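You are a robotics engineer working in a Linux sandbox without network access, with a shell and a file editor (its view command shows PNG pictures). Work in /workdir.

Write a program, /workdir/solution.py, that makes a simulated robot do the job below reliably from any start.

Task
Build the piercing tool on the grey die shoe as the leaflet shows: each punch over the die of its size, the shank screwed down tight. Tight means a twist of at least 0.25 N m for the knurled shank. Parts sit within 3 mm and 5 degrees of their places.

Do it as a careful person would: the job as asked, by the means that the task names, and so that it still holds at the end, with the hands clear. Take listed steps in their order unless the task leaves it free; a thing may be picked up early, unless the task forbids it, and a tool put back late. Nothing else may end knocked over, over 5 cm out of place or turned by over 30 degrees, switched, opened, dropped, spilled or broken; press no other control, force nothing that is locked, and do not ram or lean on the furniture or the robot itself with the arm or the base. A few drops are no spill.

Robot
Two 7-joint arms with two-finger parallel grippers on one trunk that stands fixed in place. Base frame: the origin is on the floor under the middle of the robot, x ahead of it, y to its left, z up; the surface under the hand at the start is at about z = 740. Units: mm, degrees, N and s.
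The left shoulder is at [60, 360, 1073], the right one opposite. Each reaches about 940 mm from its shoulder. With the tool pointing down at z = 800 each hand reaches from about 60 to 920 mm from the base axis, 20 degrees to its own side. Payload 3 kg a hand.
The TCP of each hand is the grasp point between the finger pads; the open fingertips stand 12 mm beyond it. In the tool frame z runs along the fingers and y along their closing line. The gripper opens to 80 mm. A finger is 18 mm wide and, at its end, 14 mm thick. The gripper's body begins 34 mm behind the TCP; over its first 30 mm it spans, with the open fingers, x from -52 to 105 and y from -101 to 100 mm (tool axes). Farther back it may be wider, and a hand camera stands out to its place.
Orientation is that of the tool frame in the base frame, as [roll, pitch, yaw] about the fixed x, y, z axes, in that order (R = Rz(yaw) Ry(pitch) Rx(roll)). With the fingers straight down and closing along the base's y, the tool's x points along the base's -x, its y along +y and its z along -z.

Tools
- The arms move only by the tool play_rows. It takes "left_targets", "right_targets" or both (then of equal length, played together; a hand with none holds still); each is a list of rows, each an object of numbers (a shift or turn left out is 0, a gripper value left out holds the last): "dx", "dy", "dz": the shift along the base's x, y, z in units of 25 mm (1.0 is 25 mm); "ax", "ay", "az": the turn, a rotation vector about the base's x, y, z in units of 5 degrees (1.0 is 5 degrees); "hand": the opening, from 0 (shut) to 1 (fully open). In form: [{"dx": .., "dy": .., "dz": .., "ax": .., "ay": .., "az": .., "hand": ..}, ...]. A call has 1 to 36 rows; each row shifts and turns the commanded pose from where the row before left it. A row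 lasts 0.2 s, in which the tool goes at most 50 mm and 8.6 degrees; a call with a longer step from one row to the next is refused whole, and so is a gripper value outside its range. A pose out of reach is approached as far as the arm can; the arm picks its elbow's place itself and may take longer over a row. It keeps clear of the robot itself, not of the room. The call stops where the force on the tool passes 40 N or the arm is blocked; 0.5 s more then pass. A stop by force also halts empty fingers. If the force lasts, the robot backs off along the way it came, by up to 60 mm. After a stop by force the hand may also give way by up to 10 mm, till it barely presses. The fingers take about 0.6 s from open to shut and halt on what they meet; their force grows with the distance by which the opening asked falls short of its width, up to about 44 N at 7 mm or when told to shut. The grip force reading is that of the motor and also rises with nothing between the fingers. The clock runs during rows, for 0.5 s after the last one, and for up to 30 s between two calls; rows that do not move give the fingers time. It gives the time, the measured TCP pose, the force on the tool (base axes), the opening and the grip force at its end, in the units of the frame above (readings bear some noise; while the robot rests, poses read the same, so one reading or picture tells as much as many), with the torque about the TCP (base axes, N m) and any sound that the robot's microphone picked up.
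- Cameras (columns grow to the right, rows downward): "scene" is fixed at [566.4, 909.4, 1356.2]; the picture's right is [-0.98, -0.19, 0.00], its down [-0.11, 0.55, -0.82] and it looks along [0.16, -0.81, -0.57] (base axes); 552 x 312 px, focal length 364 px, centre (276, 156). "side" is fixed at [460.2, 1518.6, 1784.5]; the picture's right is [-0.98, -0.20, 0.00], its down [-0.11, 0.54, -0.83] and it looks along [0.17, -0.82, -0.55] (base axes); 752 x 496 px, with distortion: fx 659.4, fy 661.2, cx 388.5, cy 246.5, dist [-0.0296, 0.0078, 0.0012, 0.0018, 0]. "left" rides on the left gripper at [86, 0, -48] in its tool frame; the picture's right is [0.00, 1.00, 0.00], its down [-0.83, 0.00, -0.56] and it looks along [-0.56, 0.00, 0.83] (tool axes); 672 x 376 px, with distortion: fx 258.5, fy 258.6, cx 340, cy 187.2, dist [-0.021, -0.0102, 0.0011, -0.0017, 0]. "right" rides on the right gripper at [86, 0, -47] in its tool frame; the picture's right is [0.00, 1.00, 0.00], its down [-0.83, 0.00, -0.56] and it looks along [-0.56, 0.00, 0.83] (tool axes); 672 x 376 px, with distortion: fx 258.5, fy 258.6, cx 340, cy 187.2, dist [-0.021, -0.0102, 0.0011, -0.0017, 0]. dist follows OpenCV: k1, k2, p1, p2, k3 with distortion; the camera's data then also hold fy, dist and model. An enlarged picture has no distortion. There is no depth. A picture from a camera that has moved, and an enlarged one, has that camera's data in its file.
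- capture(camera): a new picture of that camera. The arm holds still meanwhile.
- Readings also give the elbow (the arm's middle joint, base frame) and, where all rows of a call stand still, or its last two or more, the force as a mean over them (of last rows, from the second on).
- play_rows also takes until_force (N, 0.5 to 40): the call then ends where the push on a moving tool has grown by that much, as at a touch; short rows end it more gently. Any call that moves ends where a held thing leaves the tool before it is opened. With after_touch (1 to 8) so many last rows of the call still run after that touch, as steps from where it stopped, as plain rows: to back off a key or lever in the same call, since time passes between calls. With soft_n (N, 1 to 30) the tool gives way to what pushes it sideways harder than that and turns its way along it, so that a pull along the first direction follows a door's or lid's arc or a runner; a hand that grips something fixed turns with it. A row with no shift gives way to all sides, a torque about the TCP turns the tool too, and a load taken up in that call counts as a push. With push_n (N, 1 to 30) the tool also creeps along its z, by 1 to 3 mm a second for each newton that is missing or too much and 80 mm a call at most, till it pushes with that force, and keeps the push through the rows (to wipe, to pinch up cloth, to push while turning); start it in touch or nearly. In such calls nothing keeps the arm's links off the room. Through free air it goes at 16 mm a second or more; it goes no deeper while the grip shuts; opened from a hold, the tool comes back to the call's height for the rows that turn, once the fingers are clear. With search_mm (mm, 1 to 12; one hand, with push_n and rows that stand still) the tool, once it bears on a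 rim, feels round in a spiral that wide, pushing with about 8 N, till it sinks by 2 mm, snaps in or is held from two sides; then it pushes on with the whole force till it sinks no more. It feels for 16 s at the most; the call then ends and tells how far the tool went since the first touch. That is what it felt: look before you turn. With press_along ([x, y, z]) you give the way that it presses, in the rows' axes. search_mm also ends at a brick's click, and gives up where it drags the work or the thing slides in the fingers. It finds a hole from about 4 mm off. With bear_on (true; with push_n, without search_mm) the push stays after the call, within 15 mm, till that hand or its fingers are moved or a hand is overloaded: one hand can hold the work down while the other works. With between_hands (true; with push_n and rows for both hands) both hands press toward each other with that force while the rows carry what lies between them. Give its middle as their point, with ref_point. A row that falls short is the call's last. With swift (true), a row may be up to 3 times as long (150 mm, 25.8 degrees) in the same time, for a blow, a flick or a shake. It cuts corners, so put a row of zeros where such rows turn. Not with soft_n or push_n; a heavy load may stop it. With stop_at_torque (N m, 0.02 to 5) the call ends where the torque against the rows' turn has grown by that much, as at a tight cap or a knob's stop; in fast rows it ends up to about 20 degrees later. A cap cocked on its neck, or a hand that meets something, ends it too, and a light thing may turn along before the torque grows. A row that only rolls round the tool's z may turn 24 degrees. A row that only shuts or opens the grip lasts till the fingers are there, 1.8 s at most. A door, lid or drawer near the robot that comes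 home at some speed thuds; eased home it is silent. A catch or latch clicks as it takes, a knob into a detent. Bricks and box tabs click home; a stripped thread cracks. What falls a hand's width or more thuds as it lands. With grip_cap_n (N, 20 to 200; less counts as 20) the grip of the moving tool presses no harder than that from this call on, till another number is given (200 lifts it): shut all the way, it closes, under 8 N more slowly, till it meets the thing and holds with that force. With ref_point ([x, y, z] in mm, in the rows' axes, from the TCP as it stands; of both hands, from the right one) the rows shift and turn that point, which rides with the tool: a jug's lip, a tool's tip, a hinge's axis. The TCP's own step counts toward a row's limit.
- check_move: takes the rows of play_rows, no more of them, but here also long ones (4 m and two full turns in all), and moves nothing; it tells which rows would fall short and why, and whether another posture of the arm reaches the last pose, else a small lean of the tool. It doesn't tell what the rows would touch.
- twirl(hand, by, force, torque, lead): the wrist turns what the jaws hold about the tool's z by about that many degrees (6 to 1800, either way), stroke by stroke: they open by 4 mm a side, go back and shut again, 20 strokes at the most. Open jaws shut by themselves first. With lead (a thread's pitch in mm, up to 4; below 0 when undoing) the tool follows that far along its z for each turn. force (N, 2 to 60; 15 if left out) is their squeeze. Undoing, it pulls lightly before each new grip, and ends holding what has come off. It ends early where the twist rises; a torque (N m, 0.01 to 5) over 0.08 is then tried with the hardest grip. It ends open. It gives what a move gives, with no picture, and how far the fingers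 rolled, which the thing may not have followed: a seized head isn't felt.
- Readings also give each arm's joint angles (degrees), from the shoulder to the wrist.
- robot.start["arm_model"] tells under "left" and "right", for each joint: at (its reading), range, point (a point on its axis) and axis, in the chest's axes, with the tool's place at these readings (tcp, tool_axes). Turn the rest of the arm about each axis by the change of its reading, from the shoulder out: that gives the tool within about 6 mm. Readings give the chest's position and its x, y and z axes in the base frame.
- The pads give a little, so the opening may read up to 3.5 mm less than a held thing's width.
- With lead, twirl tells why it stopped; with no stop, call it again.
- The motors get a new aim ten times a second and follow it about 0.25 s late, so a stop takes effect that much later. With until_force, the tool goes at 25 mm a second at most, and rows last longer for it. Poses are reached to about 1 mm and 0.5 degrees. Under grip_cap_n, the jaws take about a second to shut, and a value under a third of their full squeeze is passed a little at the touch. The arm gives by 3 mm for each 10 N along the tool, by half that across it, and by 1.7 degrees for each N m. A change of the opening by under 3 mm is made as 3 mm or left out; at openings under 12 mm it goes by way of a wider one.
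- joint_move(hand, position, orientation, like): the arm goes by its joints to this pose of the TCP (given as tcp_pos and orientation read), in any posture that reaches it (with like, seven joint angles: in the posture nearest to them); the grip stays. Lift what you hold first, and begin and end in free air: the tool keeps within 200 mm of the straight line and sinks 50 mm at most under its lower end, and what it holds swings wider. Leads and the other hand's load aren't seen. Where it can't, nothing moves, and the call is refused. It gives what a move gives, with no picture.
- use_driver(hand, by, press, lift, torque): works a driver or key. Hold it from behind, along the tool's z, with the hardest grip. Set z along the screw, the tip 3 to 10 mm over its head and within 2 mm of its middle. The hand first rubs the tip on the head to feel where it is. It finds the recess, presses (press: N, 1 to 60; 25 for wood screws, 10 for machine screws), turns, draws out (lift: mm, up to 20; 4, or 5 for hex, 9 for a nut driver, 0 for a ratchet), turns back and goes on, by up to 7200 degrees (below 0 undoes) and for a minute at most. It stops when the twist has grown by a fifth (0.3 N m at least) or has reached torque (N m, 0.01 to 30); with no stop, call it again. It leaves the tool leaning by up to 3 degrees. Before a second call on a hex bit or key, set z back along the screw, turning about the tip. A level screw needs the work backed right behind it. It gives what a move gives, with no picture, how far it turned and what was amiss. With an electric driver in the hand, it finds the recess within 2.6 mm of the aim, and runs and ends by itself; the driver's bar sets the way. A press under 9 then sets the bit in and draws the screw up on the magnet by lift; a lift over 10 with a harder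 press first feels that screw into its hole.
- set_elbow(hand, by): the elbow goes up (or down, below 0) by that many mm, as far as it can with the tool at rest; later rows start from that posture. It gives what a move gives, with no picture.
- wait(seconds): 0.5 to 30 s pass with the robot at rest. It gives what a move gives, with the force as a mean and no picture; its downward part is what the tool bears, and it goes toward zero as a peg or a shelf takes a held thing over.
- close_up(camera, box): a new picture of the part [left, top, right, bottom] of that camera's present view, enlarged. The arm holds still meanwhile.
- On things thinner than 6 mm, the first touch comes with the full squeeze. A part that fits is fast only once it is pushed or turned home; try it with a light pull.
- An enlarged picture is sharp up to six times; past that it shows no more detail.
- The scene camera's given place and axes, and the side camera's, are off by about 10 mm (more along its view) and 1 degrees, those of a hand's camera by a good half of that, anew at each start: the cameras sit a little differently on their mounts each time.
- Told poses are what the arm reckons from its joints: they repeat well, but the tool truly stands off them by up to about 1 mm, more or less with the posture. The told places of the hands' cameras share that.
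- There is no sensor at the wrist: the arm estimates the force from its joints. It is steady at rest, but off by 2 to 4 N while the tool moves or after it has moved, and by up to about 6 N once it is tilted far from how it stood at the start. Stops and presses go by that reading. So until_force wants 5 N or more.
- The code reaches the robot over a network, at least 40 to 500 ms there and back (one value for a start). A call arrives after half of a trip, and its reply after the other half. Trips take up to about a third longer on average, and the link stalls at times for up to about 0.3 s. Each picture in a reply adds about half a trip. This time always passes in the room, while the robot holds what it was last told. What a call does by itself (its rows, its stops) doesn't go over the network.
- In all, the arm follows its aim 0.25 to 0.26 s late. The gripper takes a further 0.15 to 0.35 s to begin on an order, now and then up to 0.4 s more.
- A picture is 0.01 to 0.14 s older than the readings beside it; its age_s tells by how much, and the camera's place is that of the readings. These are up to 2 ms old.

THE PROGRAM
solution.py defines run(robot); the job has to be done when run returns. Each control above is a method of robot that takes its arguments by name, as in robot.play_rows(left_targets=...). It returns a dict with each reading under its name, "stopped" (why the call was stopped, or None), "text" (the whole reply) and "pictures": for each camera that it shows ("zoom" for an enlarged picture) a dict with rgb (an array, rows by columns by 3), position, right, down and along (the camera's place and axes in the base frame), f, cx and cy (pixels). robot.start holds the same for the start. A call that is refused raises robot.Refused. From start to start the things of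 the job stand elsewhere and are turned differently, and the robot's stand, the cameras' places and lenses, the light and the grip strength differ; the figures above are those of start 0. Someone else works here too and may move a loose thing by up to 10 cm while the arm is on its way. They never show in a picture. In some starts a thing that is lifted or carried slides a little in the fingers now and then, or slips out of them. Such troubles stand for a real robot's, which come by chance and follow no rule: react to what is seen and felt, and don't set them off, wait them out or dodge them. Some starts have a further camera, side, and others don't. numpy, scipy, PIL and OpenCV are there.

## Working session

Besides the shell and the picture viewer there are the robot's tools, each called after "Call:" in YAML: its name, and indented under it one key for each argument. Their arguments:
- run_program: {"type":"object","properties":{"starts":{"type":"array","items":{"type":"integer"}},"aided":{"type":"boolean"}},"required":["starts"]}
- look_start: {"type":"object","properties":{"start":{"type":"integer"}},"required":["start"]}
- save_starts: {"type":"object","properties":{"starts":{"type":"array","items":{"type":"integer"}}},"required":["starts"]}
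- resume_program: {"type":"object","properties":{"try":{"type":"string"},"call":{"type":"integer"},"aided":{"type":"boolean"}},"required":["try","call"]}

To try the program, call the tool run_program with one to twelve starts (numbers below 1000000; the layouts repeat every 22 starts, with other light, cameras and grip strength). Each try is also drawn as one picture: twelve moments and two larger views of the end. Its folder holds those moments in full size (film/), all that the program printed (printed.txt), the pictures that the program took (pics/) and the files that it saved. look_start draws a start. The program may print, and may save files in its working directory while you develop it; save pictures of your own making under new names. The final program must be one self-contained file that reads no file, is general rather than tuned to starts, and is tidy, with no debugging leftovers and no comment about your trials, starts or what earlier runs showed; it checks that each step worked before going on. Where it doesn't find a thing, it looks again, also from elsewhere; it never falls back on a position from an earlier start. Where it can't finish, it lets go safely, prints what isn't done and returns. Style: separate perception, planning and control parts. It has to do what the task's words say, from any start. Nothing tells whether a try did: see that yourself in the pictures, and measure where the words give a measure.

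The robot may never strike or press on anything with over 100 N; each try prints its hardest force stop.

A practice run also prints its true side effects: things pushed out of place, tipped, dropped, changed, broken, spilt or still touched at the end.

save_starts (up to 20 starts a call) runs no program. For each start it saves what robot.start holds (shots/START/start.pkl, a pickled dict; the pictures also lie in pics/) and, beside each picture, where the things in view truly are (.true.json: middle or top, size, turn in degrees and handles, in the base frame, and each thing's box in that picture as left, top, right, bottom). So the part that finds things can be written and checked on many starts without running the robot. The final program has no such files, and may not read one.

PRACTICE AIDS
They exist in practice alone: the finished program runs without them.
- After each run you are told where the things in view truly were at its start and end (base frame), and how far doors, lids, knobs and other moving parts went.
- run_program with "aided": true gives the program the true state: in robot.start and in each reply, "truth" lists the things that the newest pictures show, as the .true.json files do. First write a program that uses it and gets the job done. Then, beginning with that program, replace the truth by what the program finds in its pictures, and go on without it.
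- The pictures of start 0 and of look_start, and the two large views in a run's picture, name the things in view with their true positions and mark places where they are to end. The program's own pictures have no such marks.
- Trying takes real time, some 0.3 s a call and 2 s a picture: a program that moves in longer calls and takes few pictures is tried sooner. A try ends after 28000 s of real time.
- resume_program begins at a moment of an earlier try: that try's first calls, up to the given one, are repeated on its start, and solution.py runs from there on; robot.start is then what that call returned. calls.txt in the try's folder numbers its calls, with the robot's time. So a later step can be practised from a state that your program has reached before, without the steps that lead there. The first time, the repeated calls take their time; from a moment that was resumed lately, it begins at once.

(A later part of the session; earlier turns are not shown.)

Call:
run_program:
  starts: [0]
  aided: true

```text
start 0: the program ran to its end; ended at 490 s after 392 calls; force stops 0; side effects: none; picture: runs/010_start0/film.png
truly, at the start (base frame, mm): stripper plate middle [631.0, 409.0, 747.0], turned -70.0 degrees; top plate middle [730.0, 269.0, 748.0], turned -89.0 degrees; guide pillar middle [820.0, -60.0, 790.0], turned -90.0 degrees; small die button middle [712.0, 110.0, 748.0], turned -68.0 degrees; blue die spring middle [838.0, 308.0, 756.0], turned -67.0 degrees; small punch middle [820.0, -160.0, 777.0], turned -90.0 degrees; guide pillar middle [820.0, -110.0, 790.0], turned -90.0 degrees; large die button middle [723.0, -19.0, 748.0], turned -93.0 degrees; blue die spring middle [853.0, 361.0, 756.0], turned -76.0 degrees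; large punch middle [820.0, -210.0, 777.0], turned -90.0 degrees; knurled shank middle [700.0, -180.0, 772.0], turned -90.0 degrees
truly, at the end (base frame, mm): stripper plate middle [695.0, 443.0, 747.0], turned -71.0 degrees; top plate middle [791.0, 130.0, 806.0], turned -90.0 degrees; guide pillar middle [790.0, 180.0, 792.0], turned -74.0 degrees; small die button middle [790.0, 145.0, 758.0], turned -67.0 degrees; blue die spring middle [791.0, 76.0, 782.0], turned -67.0 degrees; small punch middle [820.0, -160.0, 777.0], turned -90.0 degrees; guide pillar middle [820.0, -110.0, 790.0], turned -90.0 degrees; large die button middle [790.0, 115.0, 758.0], turned -73.0 degrees; blue die spring middle [790.0, 179.0, 782.0], turned -78.0 degrees; large punch middle [820.0, -210.0, 777.0], turned -90.0 degrees; knurled shank middle [700.0, -180.0, 772.0], turned -90.0 degrees; leaflet middle [1082.0, 238.0, 873.0], turned -103.0 degrees
s at the shoulder); short by 9.0 mm and 7.0 degrees)']
shank
   ! ['left hand out of reach, approached as far as the arm can: row 10 (row 10: the arm would meet the other arm; short by 20.0 mm and 5.0 degrees)']
   ! ['left hand out of reach, approached as far as the arm can: row 1 (row 1: the arm would meet the other arm; short by 33.0 mm and 7.0 degrees)']
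   ! ['left hand out of reach, approached as far as the arm can: row 1 (row 1: the arm would meet the other arm; short by 33.0 mm and 7.0 degrees)']
   ! ['left hand out of reach, approached as far as the arm can: row 1 (row 1: the arm would meet the other arm; short by 33.0 mm and 7.0 degrees)']
   ! ['left hand out of reach, approached as far as the arm can: row 1 (row 1: the arm would meet the other arm; short by 33.0 mm and 7.0 degrees)']
   ! ['left hand out of reach, approached as far as the arm can: row 1 (row 1: the arm would meet the other arm; short by 10.0 mm and 2.0 degrees)']
   ! ['left hand out of reach, approached as far as the arm can: row 1 (row 1: the arm would meet the other arm; short by 34.0 mm and 7.0 degrees)']
   ! ['left hand out of reach, approached as far as the arm can: row 1 (row 1: the arm would meet the other arm; short by 34.0 mm and 7.0 degrees)']
   ! ['left hand out of reach, approached as far as the arm can: row 1 (row 1: the arm would meet the other arm; short by 34.0 mm and 7.0 degrees)']
 gripped t 478.3 [652.5  87.7 938.7] [-179.9, -12.5, 22.4] F [0.1, 0.7, -0.6] M [-0.08, -0.19, -0.12] w 0.0 33.6 [ -11   30   41  108  -40   47 -106]
   ! ['left hand out of reach, approached as far as the arm can: row 1 (row 1: the arm would meet the other arm; short by 6.0 mm and 1.0 degrees)']
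   ! ['left hand out of reach, approached as far as the arm can: row 1 (row 1: the arm would meet the other arm; short by 6.0 mm and 1.0 degrees)']
 out t 480.0 [652.5  87.7 938.7] [-179.9, -12.5, 22.4] F [0.1, 0.7, -0.7] M [-0.11, -0.2, -0.14] w 0.0 33.8 [ -11   30   41  108  -40   47 -106]
   ! ['left hand out of reach, approached as far as the arm can: row 1 (row 1: the arm would meet the other arm; short by 30.0 mm and 7.0 degrees)']
 lifted t 480.9 [652.5  87.8 938.7] [-179.9, -12.5, 22.4] F [0.0, 0.7, -0.6] M [-0.09, -0.21, -0.14] w 0.0 34.1 [ -11   30   41  108  -40   47 -106]
  push5{} t 489.2 [790.4 130.5 866.6] [-180.0, -23.9, -16.7] F [0.5, 1.5, 1.2] M [-0.19, 0.08, -0.06] w 0.0 34.4 [ -15   53   38   89  -55   30 -147]
      truth knurled shank [700.0, -180.0, 772.0] -90.0 0
```

```bash
cd /workdir; cat $(ls -d runs/*|tail -1)/printed.txt | sed -E 's/ M \[[^]]*\]//; s/\[[-0-9., ]*\] F/F/; s/ \[[-0-9 ]*\]$//; s/ +/ /g' | cut -c1-220 | grep -v -E "^ (lifted|out)"
```

```text
large button
 gripped t 15.8 [722.6 -19.3 759.8] F [-1.6, 1.2, -1.0] w 20.6 43.5
 hover t 26.0 [788.9 115.5 789. ] F [-0.6, -0.3, -1.4] w 20.6 44.0
 push5{} t 28.1 [789.2 115.2 784.4] F [-3.0, 0.4, 4.4] w 20.4 43.9
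 ! ['the left tool went since the first touch: [0.7, -0.2, -2.2]', 'stopped in row 4 (left hand): it sank and bears again, or is held from two sides; the commanded pose is now the measured one']
 push8{'search_mm': 3} t 32.3 [789.9 114.9 781.9] F [-2.1, 0.4, 0.8] w 20.4 43.9
 push5{} t 34.4 [789.8 114.9 781.9] F [0.5, -1.0, 3.8] w 20.4 43.8
 push10{} t 36.5 [789.8 115. 781.8] F [-3.5, -0.1, 10.5] w 20.4 44.3
 push16{} t 38.5 [789.9 115.2 779.6] F [-3.3, 0.9, 14.3] w 20.7 43.6
 push22{} t 40.4 [789.7 115.1 777.8] F [-3.8, 0.9, 21.7] w 20.7 44.0
 push1{} t 42.3 [789.8 115.1 777.8] F [1.8, 0.3, 0.7] w 20.7 44.5
 open t 44.9 [789.4 114.7 777.7] F [1.1, -1.5, 2.4] w 31.5 0.1
 truth large die button [790.0, 115.0, 767.0] -74.0 0
 push10{} t 55.1 [789.7 114.4 786.3] F [0.4, -0.4, 9.8] w 0.0 33.8
 push20{} t 57.7 [789.6 115. 780.7] F [-0.5, -0.6, 17.2] w 0.0 33.8
 push30{} t 60.4 [789.6 114.6 777.7] F [-1.9, -0.2, 29.9] w 0.0 33.6
 push1{} t 62.3 [787.1 115.6 777.7] F [1.6, 0.4, 1.7] w 0.0 33.8
 truth large die button [790.0, 115.0, 758.0] -73.0 0
small button
 gripped t 75.8 [712. 110.1 760.2] F [-1.9, 1.1, -1.4] w 16.6 43.5
 hover t 85.5 [789.1 144.7 789.1] F [-0.4, 0.1, -0.2] w 16.6 43.9
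 push5{} t 87.6 [790.1 145.3 784. ] F [-0.4, 0.9, 4.8] w 16.6 43.9
 ! ['the left tool went since the first touch: [-0.6, 0.3, -2.9]', 'stopped in row 4 (left hand): it sank and bears again, or is held from two sides; the commanded pose is now the measured one']
 push8{'search_mm': 3} t 93.9 [789.2 145.3 781.3] F [0.2, -0.8, 0.2] w 16.6 44.2
 push5{} t 96.0 [789.2 145.3 781.2] F [0.4, -0.1, 5.3] w 16.6 43.6
 push10{} t 98.1 [789.3 145.3 781. ] F [-2.1, -0.6, 10.3] w 16.6 44.5
 push16{} t 100.1 [789.7 145.4 779.5] F [-2.6, 0.4, 15.0] w 16.6 44.3
 push22{} t 102.0 [789.7 145.3 778.1] F [-2.7, -0.2, 22.0] w 16.6 43.6
 push1{} t 103.9 [789.7 145.2 778.1] F [2.6, -0.6, 0.4] w 16.6 43.8
 open t 106.3 [789.6 145.3 778.2] F [-1.7, -0.2, 1.0] w 27.6 0.0
 truth small die button [790.0, 145.0, 766.0] -67.0 2
 push10{} t 115.4 [790.4 145.2 785.6] F [-1.2, -0.4, 9.4] w 0.0 34.2
 push20{} t 118.1 [790.1 145.3 777.9] F [-3.7, 0.2, 19.3] w 0.0 34.1
 push30{} t 120.8 [790.2 145.2 777.8] F [-1.7, 0.5, 29.6] w 0.0 33.5
 push1{} t 122.6 [788.3 145.6 777.8] F [2.1, 1.2, 2.8] w 0.0 34.1
 truth small die button [790.0, 145.0, 758.0] -67.0 0
pillar 1
 gripped t 140.1 [820.2 -59.8 825.7] F [0.9, 0.7, -1.6] w 15.8 44.6
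 hover t 149.3 [790.3 180.1 850.4] F [0.3, 1.5, -1.1] w 15.8 43.8
 push5{} t 151.4 [790.4 179.9 840.6] F [0.2, 1.1, -1.3] w 15.8 44.2
 push5{} t 154.3 [789.8 178.8 828. ] F [-1.8, 0.0, 5.1] w 15.8 43.9
 push10{} t 156.4 [789.6 178.9 828. ] F [-0.9, -0.4, 7.7] w 15.8 44.0
 push16{} t 158.6 [789.7 178.9 828. ] F [0.0, 0.3, 13.2] w 15.8 44.0
 push22{} t 160.6 [789.8 178.9 827.9] F [-1.1, 0.5, 19.8] w 15.8 44.0
 push1{} t 162.5 [789.3 179.1 828. ] F [-1.6, -0.8, 2.5] w 15.8 44.2
 open t 165.9 [789.4 179.1 828. ] F [0.1, 0.3, -0.2] w 29.8 0.1
 truth guide pillar [790.0, 180.0, 792.0] -74.0 0
 truth guide pillar [820.0, -110.0, 790.0] -90.0 0
pillar 2
 ! ['right hand out of reach, approached as far as the arm can: row 20 (row 20: joint 7 at its end (1 is at the shoulder); short by 7.0 mm and 3.0 degrees)']
 ! ['right hand out of reach, approached as far as the arm can: row 1 (row 1: joint 7 at its end (1 is at the shoulder); short by 1.0 mm and 7.0 degrees)']
 ! ['right hand out of reach, approached as far as the arm can: row 1 (row 1: joint 7 at its end (1 is at the shoulder); short by 12.0 mm and 7.0 degrees)']
 ! ['right hand out of reach, approached as far as the arm can: row 1 (row 1: joint 7 at its end (1 is at the shoulder); short by 1.0 mm and 7.0 degrees)']
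 ! ['right hand out of reach, approached as far as the arm can: row 1 (row 1: joint 7 at its end (1 is at the shoulder); short by 12.0 mm and 7.0 degrees)']
 ! ['right hand out of reach, approached as far as the arm can: row 1 (row 1: joint 7 at its end (1 is at the shoulder); short by 1.0 mm and 7.0 degrees)']
 ! ['right hand out of reach, approached as far as the arm can: row 1 (row 1: joint 7 at its end (1 is at the shoulder); short by 12.0 mm and 7.0 degrees)']
 ! ['right hand out of reach, approached as far as the arm can: row 1 (row 1: joint 7 at its end (1 is at the shoulder); short by 1.0 mm and 7.0 degrees)']
 ! ['right hand out of reach, approached as far as the arm can: row 1 (row 1: joint 7 at its end (1 is at the shoulder); short by 12.0 mm and 7.0 degrees)']
 ! ['right hand out of reach, approached as far as the arm can: row 1 (row 1: joint 7 at its end (1 is at the shoulder); short by 2.0 mm and 7.0 degrees)']
 ! ['right hand out of reach, approached as far as the arm can: row 1 (row 1: joint 7 at its end (1 is at the shoulder); short by 12.0 mm and 7.0 degrees)']
 ! ['right hand out of reach, approached as far as the arm can: row 1 (row 1: joint 7 at its end (1 is at the shoulder); short by 2.0 mm and 7.0 degrees)']
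 ! ['right hand out of reach, approached as far as the arm can: row 1 (row 1: joint 7 at its end (1 is at the shoulder); short by 12.0 mm and 7.0 degrees)']
 ! ['right hand out of reach, approached as far as the arm can: row 1 (row 1: joint 7 at its end (1 is at the shoulder); short by 2.0 mm and 7.0 degrees)']
 ! ['right hand out of reach, approached as far as the arm can: row 1 (row 1: joint 7 at its end (1 is at the shoulder); short by 12.0 mm and 7.0 degrees)']
 ! ['right hand out of reach, approached as far as the arm can: row 1 (row 1: joint 7 at its end (1 is at the shoulder); short by 2.0 mm and 7.0 degrees)']
 ! ['right hand out of reach, approached as far as the arm can: row 1 (row 1: joint 7 at its end (1 is at the shoulder); short by 12.0 mm and 7.0 degrees)']
 gripped t 194.2 [ 785.3 -138. 906.4] F [-1.1, 0.4, 0.0] w 0.0 33.4
 ! ['right hand out of reach, approached as far as the arm can: row 1 (row 1: joint 7 at its end (1 is at the shoulder); short by 1.0 mm and 7.0 degrees)']
 ! ['right hand out of reach, approached as far as the arm can: row 1 (row 1: joint 7 at its end (1 is at the shoulder); short by 12.0 mm and 7.0 degrees)']
 ! ['right hand out of reach, approached as far as the arm can: row 1 (row 1: joint 7 at its end (1 is at the shoulder); short by 1.0 mm and 7.0 degrees)']
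 ! ['right hand out of reach, approached as far as the arm can: row 1 (row 1: joint 7 at its end (1 is at the shoulder); short by 12.0 mm and 7.0 degrees)']
 ! ['right hand out of reach, approached as far as the arm can: row 1 (row 1: joint 7 at its end (1 is at the shoulder); short by 4.0 mm and 7.0 degrees)']
 ! ['right hand out of reach, approached as far as the arm can: row 1 (row 1: joint 7 at its end (1 is at the shoulder); short by 14.0 mm and 7.0 degrees)']
 ! ['right hand out of reach, approached as far as the arm can: row 1 (row 1: joint 7 at its end (1 is at the shoulder); short by 5.0 mm and 7.0 degrees)']
 ! ['right hand out of reach, approached as far as the arm can: row 1 (row 1: joint 7 at its end (1 is at the shoulder); short by 14.0 mm and 7.0 degrees)']
 ! ['right hand out of reach, approached as far as the arm can: row 1 (row 1: joint 7 at its end (1 is at the shoulder); short by 5.0 mm and 7.0 degrees)']
 ! ['right hand out of reach, approached as far as the arm can: row 1 (row 1: joint 7 at its end (1 is at the shoulder); short by 14.0 mm and 7.0 degrees)']
 ! ['right hand out of reach, approached as far as the arm can: row 1 (row 1: joint 7 at its end (1 is at the shoulder); short by 5.0 mm and 7.0 degrees)']
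 ! ['right hand out of reach, approached as far as the arm can: row 1 (row 1: joint 7 at its end (1 is at the shoulder); short by 14.0 mm and 7.0 degrees)']
 ! ['right hand out of reach, approached as far as the arm can: row 1 (row 1: joint 7 at its end (1 is at the shoulder); short by 5.0 mm and 7.0 degrees)']
 ! ['right hand out of reach, approached as far as the arm can: row 1 (row 1: joint 7 at its end (1 is at the shoulder); short by 14.0 mm and 7.0 degrees)']
 ! ['right hand out of reach, approached as far as the arm can: row 1 (row 1: joint 7 at its end (1 is at the shoulder); short by 5.0 mm and 7.0 degrees)']
 ! ['right hand out of reach, approached as far as the arm can: row 1 (row 1: joint 7 at its end (1 is at the shoulder); short by 14.0 mm and 7.0 degrees)']
 hover t 208.7 [ 785.3 -138. 906.4] F [-1.2, 0.4, -0.1] w 0.0 33.6
 push5{} t 210.8 [ 785.9 -137.8 893.9] F [0.6, -0.4, 0.5] w 0.0 33.8
 push8{'search_mm': 3} t 223.4 [ 785.8 -137.9 813.6] F [0.8, 2.1, -0.3] w 0.0 33.6
 push1{} t 225.3 [ 785.7 -137.9 811.4] F [1.3, 2.3, 0.2] w 0.0 33.9
 open t 227.9 [ 785.7 -137.6 810.4] F [1.5, 1.5, -0.1] w 30.0 0.0
 ! ['right hand out of reach, approached as far as the arm can: row 1 (row 1: joint 7 at its end (1 is at the shoulder); short by 1.0 mm and 4.0 degrees)']
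 ! ['right hand out of reach, approached as far as the arm can: row 1 (row 1: joint 7 at its end (1 is at the shoulder); short by 3.0 mm and 7.0 degrees)']
 truth guide pillar [790.0, 180.0, 792.0] -74.0 0
 truth guide pillar [820.0, -110.0, 790.0] -90.0 0
 ! ['right hand out of reach, approached as far as the arm can: row 1 (row 1: joint 7 at its end (1 is at the shoulder); short by 7.0 mm and 7.0 degrees)']
 ! ['right hand out of reach, approached as far as the arm can: row 1 (row 1: joint 7 at its end (1 is at the shoulder); short by 7.0 mm and 7.0 degrees)']
stripper
 gripped t 246.5 [625.2 420.6 758.1] F [-1.3, 1.4, -1.4] w 0.0 32.2
 hover t 254.3 [790.3 143. 860.9] F [-0.4, 1.0, -0.2] w 0.0 32.0
 push5{} t 256.4 [790.3 143.4 847. ] F [-1.4, -0.3, -0.1] w 0.0 32.2
 push5{} t 262.5 [789.5 143.1 795. ] F [-0.9, 1.0, 0.9] w 0.0 32.2
 push10{} t 265.0 [790.1 143.3 777.7] F [1.6, 0.7, 8.2] w 0.0 31.9
 push1{} t 266.8 [788.5 143.3 777.8] F [-1.1, 1.1, 1.2] w 0.0 31.9
 open t 269.6 [788.8 143.5 778.3] F [-0.8, 0.7, 0.5] w 58.5 0.1
 truth stripper plate [695.0, 443.0, 747.0] -71.0 0
spring 1
 gripped t 281.8 [838.1 308.1 768.2] F [-1.2, 0.7, 0.3] w 27.9 44.5
 hover t 291.2 [790.3 80. 870. ] F [-0.5, 0.1, -0.8] w 27.9 44.0
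 push5{} t 293.6 [790.1 79.1 857.6] F [0.4, 0.2, 0.1] w 27.9 43.9
 push5{} t 298.7 [790.7 79.8 831.8] F [-0.5, 0.2, 1.4] w 27.9 44.1
 push10{} t 301.9 [791.2 80.2 801.7] F [-0.1, 0.1, 7.0] w 27.9 43.8
 push1{} t 303.8 [789.5 78.6 801.9] F [0.1, -3.0, 1.3] w 27.9 43.4
 open t 306.8 [789.2 78.7 801.7] F [0.8, -0.6, -0.6] w 41.9 0.2
 truth blue die spring [791.0, 76.0, 782.0] -67.0 0
 truth blue die spring [853.0, 361.0, 756.0] -76.0 0
spring 2
 gripped t 320.4 [852.9 360.6 767. ] F [-2.2, 0.9, -1.1] w 27.8 44.1
 hover t 327.6 [790.1 180.1 870.3] F [-0.3, 0.4, -0.8] w 27.8 44.2
 push5{} t 329.7 [790.2 180. 856. ] F [-0.4, 0.4, -1.0] w 27.8 44.5
 push5{} t 334.8 [789.9 180.6 807.7] F [0.2, -0.3, -1.3] w 27.8 43.8
 push1{} t 336.7 [790. 180.5 803.5] F [-0.1, -0.2, -1.5] w 27.8 43.7
 open t 339.3 [790. 180.6 803.5] F [-0.4, -0.1, -1.0] w 41.9 0.0
 truth blue die spring [791.0, 76.0, 782.0] -67.0 0
 truth blue die spring [790.0, 179.0, 782.0] -78.0 0
top
 gripped t 354.5 [729.9 269.9 755.6] F [-1.4, -0.5, 0.6] w 51.8 44.5
 hover t 363.2 [790.2 129.8 858.4] F [0.3, 0.3, -2.5] w 51.8 43.6
 push5{} t 365.3 [790.1 130.3 845.5] F [0.6, 0.2, -3.2] w 51.8 44.3
 push5{} t 368.2 [790. 130.6 821.4] F [-0.3, 0.1, -2.8] w 51.8 43.5
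 push1{} t 370.1 [789.9 130.5 819.8] F [-0.2, -0.1, -2.7] w 51.8 43.9
 open t 372.7 [789.8 130.5 819.8] F [-0.7, -0.1, -0.4] w 65.7 0.2
 truth top plate [791.0, 130.0, 806.0] -90.0 0
large punch
 ! ['right hand out of reach, approached as far as the arm can: row 1 (row 1: joint 7 at its end (1 is at the shoulder); short by 2.0 mm and 7.0 degrees)']
 ! ['right hand out of reach, approached as far as the arm can: row 1 (row 1: joint 7 at its end (1 is at the shoulder); short by 3.0 mm and 7.0 degrees)']
 ! ['right hand out of reach, approached as far as the arm can: row 1 (row 1: joint 7 at its end (1 is at the shoulder); short by 3.0 mm and 7.0 degrees)']
 ! ['right hand out of reach, approached as far as the arm can: row 1 (row 1: joint 7 at its end (1 is at the shoulder); short by 15.0 mm and 7.0 degrees)']
 ! ['right hand out of reach, approached as far as the arm can: row 1 (row 1: joint 7 at its end (1 is at the shoulder); short by 2.0 mm and 7.0 degrees)']
 ! ['right hand out of reach, approached as far as the arm can: row 1 (row 1: joint 7 at its end (1 is at the shoulder); short by 14.0 mm and 7.0 degrees)']
 ! ['right hand out of reach, approached as far as the arm can: row 1 (row 1: joint 7 at its end (1 is at the shoulder); short by 2.0 mm and 7.0 degrees)']
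 ! ['right hand out of reach, approached as far as the arm can: row 1 (row 1: joint 7 at its end (1 is at the shoulder); short by 14.0 mm and 7.0 degrees)']
 ! ['right hand out of reach, approached as far as the arm can: row 1 (row 1: joint 7 at its end (1 is at the shoulder); short by 2.0 mm and 7.0 degrees)']
 ! ['right hand out of reach, approached as far as the arm can: row 1 (row 1: joint 7 at its end (1 is at the shoulder); short by 14.0 mm and 7.0 degrees)']
 ! ['right hand out of reach, approached as far as the arm can: row 1 (row 1: joint 7 at its end (1 is at the shoulder); short by 2.0 mm and 7.0 degrees)']
 ! ['right hand out of reach, approached as far as the arm can: row 1 (row 1: joint 7 at its end (1 is at the shoulder); short by 14.0 mm and 7.0 degrees)']
 ! ['right hand out of reach, approached as far as the arm can: row 1 (row 1: joint 7 at its end (1 is at the shoulder); short by 2.0 mm and 7.0 degrees)']
 ! ['right hand out of reach, approached as far as the arm can: row 1 (row 1: joint 7 at its end (1 is at the shoulder); short by 14.0 mm and 7.0 degrees)']
 ! ['right hand out of reach, approached as far as the arm can: row 1 (row 1: joint 7 at its end (1 is at the shoulder); short by 2.0 mm and 7.0 degrees)']
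 ! ['right hand out of reach, approached as far as the arm can: row 1 (row 1: joint 7 at its end (1 is at the shoulder); short by 14.0 mm and 7.0 degrees)']
 ! ['right hand out of reach, approached as far as the arm can: row 1 (row 1: joint 7 at its end (1 is at the shoulder); short by 2.0 mm and 7.0 degrees)']
 ! ['right hand out of reach, approached as far as the arm can: row 1 (row 1: joint 7 at its end (1 is at the shoulder); short by 14.0 mm and 7.0 degrees)']
 ! ['right hand out of reach, approached as far as the arm can: row 1 (row 1: joint 7 at its end (1 is at the shoulder); short by 2.0 mm and 7.0 degrees)']
 ! ['right hand out of reach, approached as far as the arm can: row 1 (row 1: joint 7 at its end (1 is at the shoulder); short by 14.0 mm and 7.0 degrees)']
 gripped t 397.2 [ 785.4 -137.9 811.7] F [-0.2, 0.0, -0.5] w 0.0 34.2
 ! ['right hand out of reach, approached as far as the arm can: row 1 (row 1: joint 7 at its end (1 is at the shoulder); short by 2.0 mm and 7.0 degrees)']
 ! ['right hand out of reach, approached as far as the arm can: row 1 (row 1: joint 7 at its end (1 is at the shoulder); short by 14.0 mm and 7.0 degrees)']
 ! ['right hand out of reach, approached as far as the arm can: row 1 (row 1: joint 7 at its end (1 is at the shoulder); short by 3.0 mm and 7.0 degrees)']
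 ! ['right hand out of reach, approached as far as the arm can: row 1 (row 1: joint 7 at its end (1 is at the shoulder); short by 15.0 mm and 7.0 degrees)']
 ! ['right hand out of reach, approached as far as the arm can: row 1 (row 1: joint 7 at its end (1 is at the shoulder); short by 6.0 mm and 7.0 degrees)']
 ! ['right hand out of reach, approached as far as the arm can: row 1 (row 1: joint 7 at its end (1 is at the shoulder); short by 16.0 mm and 7.0 degrees)']
 ! ['right hand out of reach, approached as far as the arm can: row 1 (row 1: joint 7 at its end (1 is at the shoulder); short by 6.0 mm and 7.0 degrees)']
 ! ['right hand out of reach, approached as far as the arm can: row 1 (row 1: joint 7 at its end (1 is at the shoulder); short by 17.0 mm and 7.0 degrees)']
 ! ['right hand out of reach, approached as far as the arm can: row 1 (row 1: joint 7 at its end (1 is at the shoulder); short by 6.0 mm and 7.0 degrees)']
 ! ['right hand out of reach, approached as far as the arm can: row 1 (row 1: joint 7 at its end (1 is at the shoulder); short by 17.0 mm and 7.0 degrees)']
 ! ['right hand out of reach, approached as far as the arm can: row 1 (row 1: joint 7 at its end (1 is at the shoulder); short by 6.0 mm and 7.0 degrees)']
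 ! ['right hand out of reach, approached as far as the arm can: row 1 (row 1: joint 7 at its end (1 is at the shoulder); short by 17.0 mm and 7.0 degrees)']
 ! ['right hand out of reach, approached as far as the arm can: row 1 (row 1: joint 7 at its end (1 is at the shoulder); short by 6.0 mm and 7.0 degrees)']
 ! ['right hand out of reach, approached as far as the arm can: row 1 (row 1: joint 7 at its end (1 is at the shoulder); short by 17.0 mm and 7.0 degrees)']
 ! ['right hand out of reach, approached as far as the arm can: row 1 (row 1: joint 7 at its end (1 is at the shoulder); short by 6.0 mm and 7.0 degrees)']
 ! ['right hand out of reach, approached as far as the arm can: row 1 (row 1: joint 7 at its end (1 is at the shoulder); short by 17.0 mm and 7.0 degrees)']
 hover t 411.7 [ 785.4 -137.9 811.7] F [-0.1, 0.3, -0.7] w 0.0 34.7
 push5{} t 413.8 [ 785.4 -137.6 797.7] F [1.0, 0.4, -0.2] w 0.0 33.8
 push1{} t 415.7 [ 785.7 -137.5 796.8] F [-0.2, 0.1, -0.1] w 0.0 34.3
 open t 418.2 [ 785.7 -137.3 796.4] F [0.1, 1.0, 0.0] w 28.1 0.1
 ! ['right hand out of reach, approached as far as the arm can: row 1 (row 1: joint 7 at its end (1 is at the shoulder); short by 2.0 mm and 7.0 degrees)']
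 ! ['right hand out of reach, approached as far as the arm can: row 1 (row 1: joint 7 at its end (1 is at the shoulder); short by 6.0 mm and 7.0 degrees)']
 truth large punch [820.0, -210.0, 777.0] -90.0 0
small punch
 ! ['right hand out of reach, approached as far as the arm can: row 1 (row 1: joint 7 at its end (1 is at the shoulder); short by 3.0 mm and 7.0 degrees)']
 ! ['right hand out of reach, approached as far as the arm can: row 1 (row 1: joint 7 at its end (1 is at the shoulder); short by 6.0 mm and 7.0 degrees)']
 ! ['right hand out of reach, approached as far as the arm can: row 1 (row 1: joint 7 at its end (1 is at the shoulder); short by 3.0 mm and 7.0 degrees)']
 ! ['right hand out of reach, approached as far as the arm can: row 1 (row 1: joint 7 at its end (1 is at the shoulder); short by 16.0 mm and 7.0 degrees)']
 ! ['right hand out of reach, approached as far as the arm can: row 1 (row 1: joint 7 at its end (1 is at the shoulder); short by 1.0 mm and 7.0 degrees)']
 ! ['right hand out of reach, approached as far as the arm can: row 1 (row 1: joint 7 at its end (1 is at the shoulder); short by 16.0 mm and 7.0 degrees)']
 ! ['right hand out of reach, approached as far as the arm can: row 1 (row 1: joint 7 at its end (1 is at the shoulder); short by 1.0 mm and 7.0 degrees)']
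 ! ['right hand out of reach, approached as far as the arm can: row 1 (row 1: joint 7 at its end (1 is at the shoulder); short by 16.0 mm and 7.0 degrees)']
 ! ['right hand out of reach, approached as far as the arm can: row 1 (row 1: joint 7 at its end (1 is at the shoulder); short by 1.0 mm and 7.0 degrees)']
 ! ['right hand out of reach, approached as far as the arm can: row 1 (row 1: joint 7 at its end (1 is at the shoulder); short by 16.0 mm and 7.0 degrees)']
 ! ['right hand out of reach, approached as far as the arm can: row 1 (row 1: joint 7 at its end (1 is at the shoulder); short by 1.0 mm and 7.0 degrees)']
 ! ['right hand out of reach, approached as far as the arm can: row 1 (row 1: joint 7 at its end (1 is at the shoulder); short by 16.0 mm and 7.0 degrees)']
 ! ['right hand out of reach, approached as far as the arm can: row 1 (row 1: joint 7 at its end (1 is at the shoulder); short by 1.0 mm and 7.0 degrees)']
 ! ['right hand out of reach, approached as far as the arm can: row 1 (row 1: joint 7 at its end (1 is at the shoulder); short by 15.0 mm and 7.0 degrees)']
 ! ['right hand out of reach, approached as far as the arm can: row 1 (row 1: joint 7 at its end (1 is at the shoulder); short by 1.0 mm and 7.0 degrees)']
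 ! ['right hand out of reach, approached as far as the arm can: row 1 (row 1: joint 7 at its end (1 is at the shoulder); short by 15.0 mm and 7.0 degrees)']
 ! ['right hand out of reach, approached as far as the arm can: row 1 (row 1: joint 7 at its end (1 is at the shoulder); short by 1.0 mm and 7.0 degrees)']
 ! ['right hand out of reach, approached as far as the arm can: row 1 (row 1: joint 7 at its end (1 is at the shoulder); short by 15.0 mm and 7.0 degrees)']
 ! ['right hand out of reach, approached as far as the arm can: row 1 (row 1: joint 7 at its end (1 is at the shoulder); short by 1.0 mm and 7.0 degrees)']
 ! ['right hand out of reach, approached as far as the arm can: row 1 (row 1: joint 7 at its end (1 is at the shoulder); short by 15.0 mm and 7.0 degrees)']
 gripped t 440.5 [ 785.5 -137. 797. ] F [1.5, 1.4, -1.6] w 0.0 34.3
 ! ['right hand out of reach, approached as far as the arm can: row 1 (row 1: joint 7 at its end (1 is at the shoulder); short by 1.0 mm and 7.0 degrees)']
 ! ['right hand out of reach, approached as far as the arm can: row 1 (row 1: joint 7 at its end (1 is at the shoulder); short by 16.0 mm and 7.0 degrees)']
 ! ['right hand out of reach, approached as far as the arm can: row 1 (row 1: joint 7 at its end (1 is at the shoulder); short by 3.0 mm and 7.0 degrees)']
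 ! ['right hand out of reach, approached as far as the arm can: row 1 (row 1: joint 7 at its end (1 is at the shoulder); short by 16.0 mm and 7.0 degrees)']
 ! ['right hand out of reach, approached as far as the arm can: row 1 (row 1: joint 7 at its end (1 is at the shoulder); short by 6.0 mm and 7.0 degrees)']
 ! ['right hand out of reach, approached as far as the arm can: row 1 (row 1: joint 7 at its end (1 is at the shoulder); short by 18.0 mm and 7.0 degrees)']
 ! ['right hand out of reach, approached as far as the arm can: row 1 (row 1: joint 7 at its end (1 is at the shoulder); short by 6.0 mm and 7.0 degrees)']
 ! ['right hand out of reach, approached as far as the arm can: row 1 (row 1: joint 7 at its end (1 is at the shoulder); short by 19.0 mm and 7.0 degrees)']
 ! ['right hand out of reach, approached as far as the arm can: row 1 (row 1: joint 7 at its end (1 is at the shoulder); short by 6.0 mm and 7.0 degrees)']
 ! ['right hand out of reach, approached as far as the arm can: row 1 (row 1: joint 7 at its end (1 is at the shoulder); short by 19.0 mm and 7.0 degrees)']
 ! ['right hand out of reach, approached as far as the arm can: row 1 (row 1: joint 7 at its end (1 is at the shoulder); short by 6.0 mm and 7.0 degrees)']
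 ! ['right hand out of reach, approached as far as the arm can: row 1 (row 1: joint 7 at its end (1 is at the shoulder); short by 19.0 mm and 7.0 degrees)']
 ! ['right hand out of reach, approached as far as the arm can: row 1 (row 1: joint 7 at its end (1 is at the shoulder); short by 6.0 mm and 7.0 degrees)']
 ! ['right hand out of reach, approached as far as the arm can: row 1 (row 1: joint 7 at its end (1 is at the shoulder); short by 19.0 mm and 7.0 degrees)']
 ! ['right hand out of reach, approached as far as the arm can: row 1 (row 1: joint 7 at its end (1 is at the shoulder); short by 6.0 mm and 7.0 degrees)']
 ! ['right hand out of reach, approached as far as the arm can: row 1 (row 1: joint 7 at its end (1 is at the shoulder); short by 19.0 mm and 7.0 degrees)']
 hover t 455.0 [ 785.5 -137. 797. ] F [1.3, 1.5, -1.6] w 0.0 34.3
 push5{} t 457.2 [ 785.3 -137. 783.4] F [0.4, 1.5, 0.5] w 0.0 33.7
 push1{} t 459.0 [ 785.4 -137. 782.5] F [0.3, 1.9, 0.6] w 0.0 33.9
 open t 461.6 [ 785.3 -136.7 781.6] F [-0.1, 2.1, 1.0] w 24.0 0.0
 ! ['right hand out of reach, approached as far as the arm can: row 1 (row 1: joint 7 at its end (1 is at the shoulder); short by 3.0 mm and 7.0 degrees)']
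 ! ['right hand out of reach, approached as far as the arm can: row 1 (row 1: joint 7 at its end (1 is at the shoulder); short by 12.0 mm and 7.0 degrees)']
 truth small punch [820.0, -160.0, 777.0] -90.0 0
 ! ['right hand out of reach, approached as far as the arm can: row 1 (row 1: joint 7 at its end (1 is at the shoulder); short by 9.0 mm and 7.0 degrees)']
 ! ['right hand out of reach, approached as far as the arm can: row 1 (row 1: joint 7 at its end (1 is at the shoulder); short by 9.0 mm and 7.0 degrees)']
shank
 ! ['left hand out of reach, approached as far as the arm can: row 10 (row 10: the arm would meet the other arm; short by 20.0 mm and 5.0 degrees)']
 ! ['left hand out of reach, approached as far as the arm can: row 1 (row 1: the arm would meet the other arm; short by 33.0 mm and 7.0 degrees)']
 ! ['left hand out of reach, approached as far as the arm can: row 1 (row 1: the arm would meet the other arm; short by 33.0 mm and 7.0 degrees)']
 ! ['left hand out of reach, approached as far as the arm can: row 1 (row 1: the arm would meet the other arm; short by 33.0 mm and 7.0 degrees)']
 ! ['left hand out of reach, approached as far as the arm can: row 1 (row 1: the arm would meet the other arm; short by 33.0 mm and 7.0 degrees)']
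 ! ['left hand out of reach, approached as far as the arm can: row 1 (row 1: the arm would meet the other arm; short by 10.0 mm and 2.0 degrees)']
 ! ['left hand out of reach, approached as far as the arm can: row 1 (row 1: the arm would meet the other arm; short by 34.0 mm and 7.0 degrees)']
 ! ['left hand out of reach, approached as far as the arm can: row 1 (row 1: the arm would meet the other arm; short by 34.0 mm and 7.0 degrees)']
 ! ['left hand out of reach, approached as far as the arm can: row 1 (row 1: the arm would meet the other arm; short by 34.0 mm and 7.0 degrees)']
 gripped t 478.3 [652.5 87.7 938.7] F [0.1, 0.7, -0.6] w 0.0 33.6
 ! ['left hand out of reach, approached as far as the arm can: row 1 (row 1: the arm would meet the other arm; short by 6.0 mm and 1.0 degrees)']
 ! ['left hand out of reach, approached as far as the arm can: row 1 (row 1: the arm would meet the other arm; short by 6.0 mm and 1.0 degrees)']
 ! ['left hand out of reach, approached as far as the arm can: row 1 (row 1: the arm would meet the other arm; short by 30.0 mm and 7.0 degrees)']
 push5{} t 489.2 [790.4 130.5 866.6] F [0.5, 1.5, 1.2] w 0.0 34.4
 truth knurled shank [700.0, -180.0, 772.0] -90.0 0
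```

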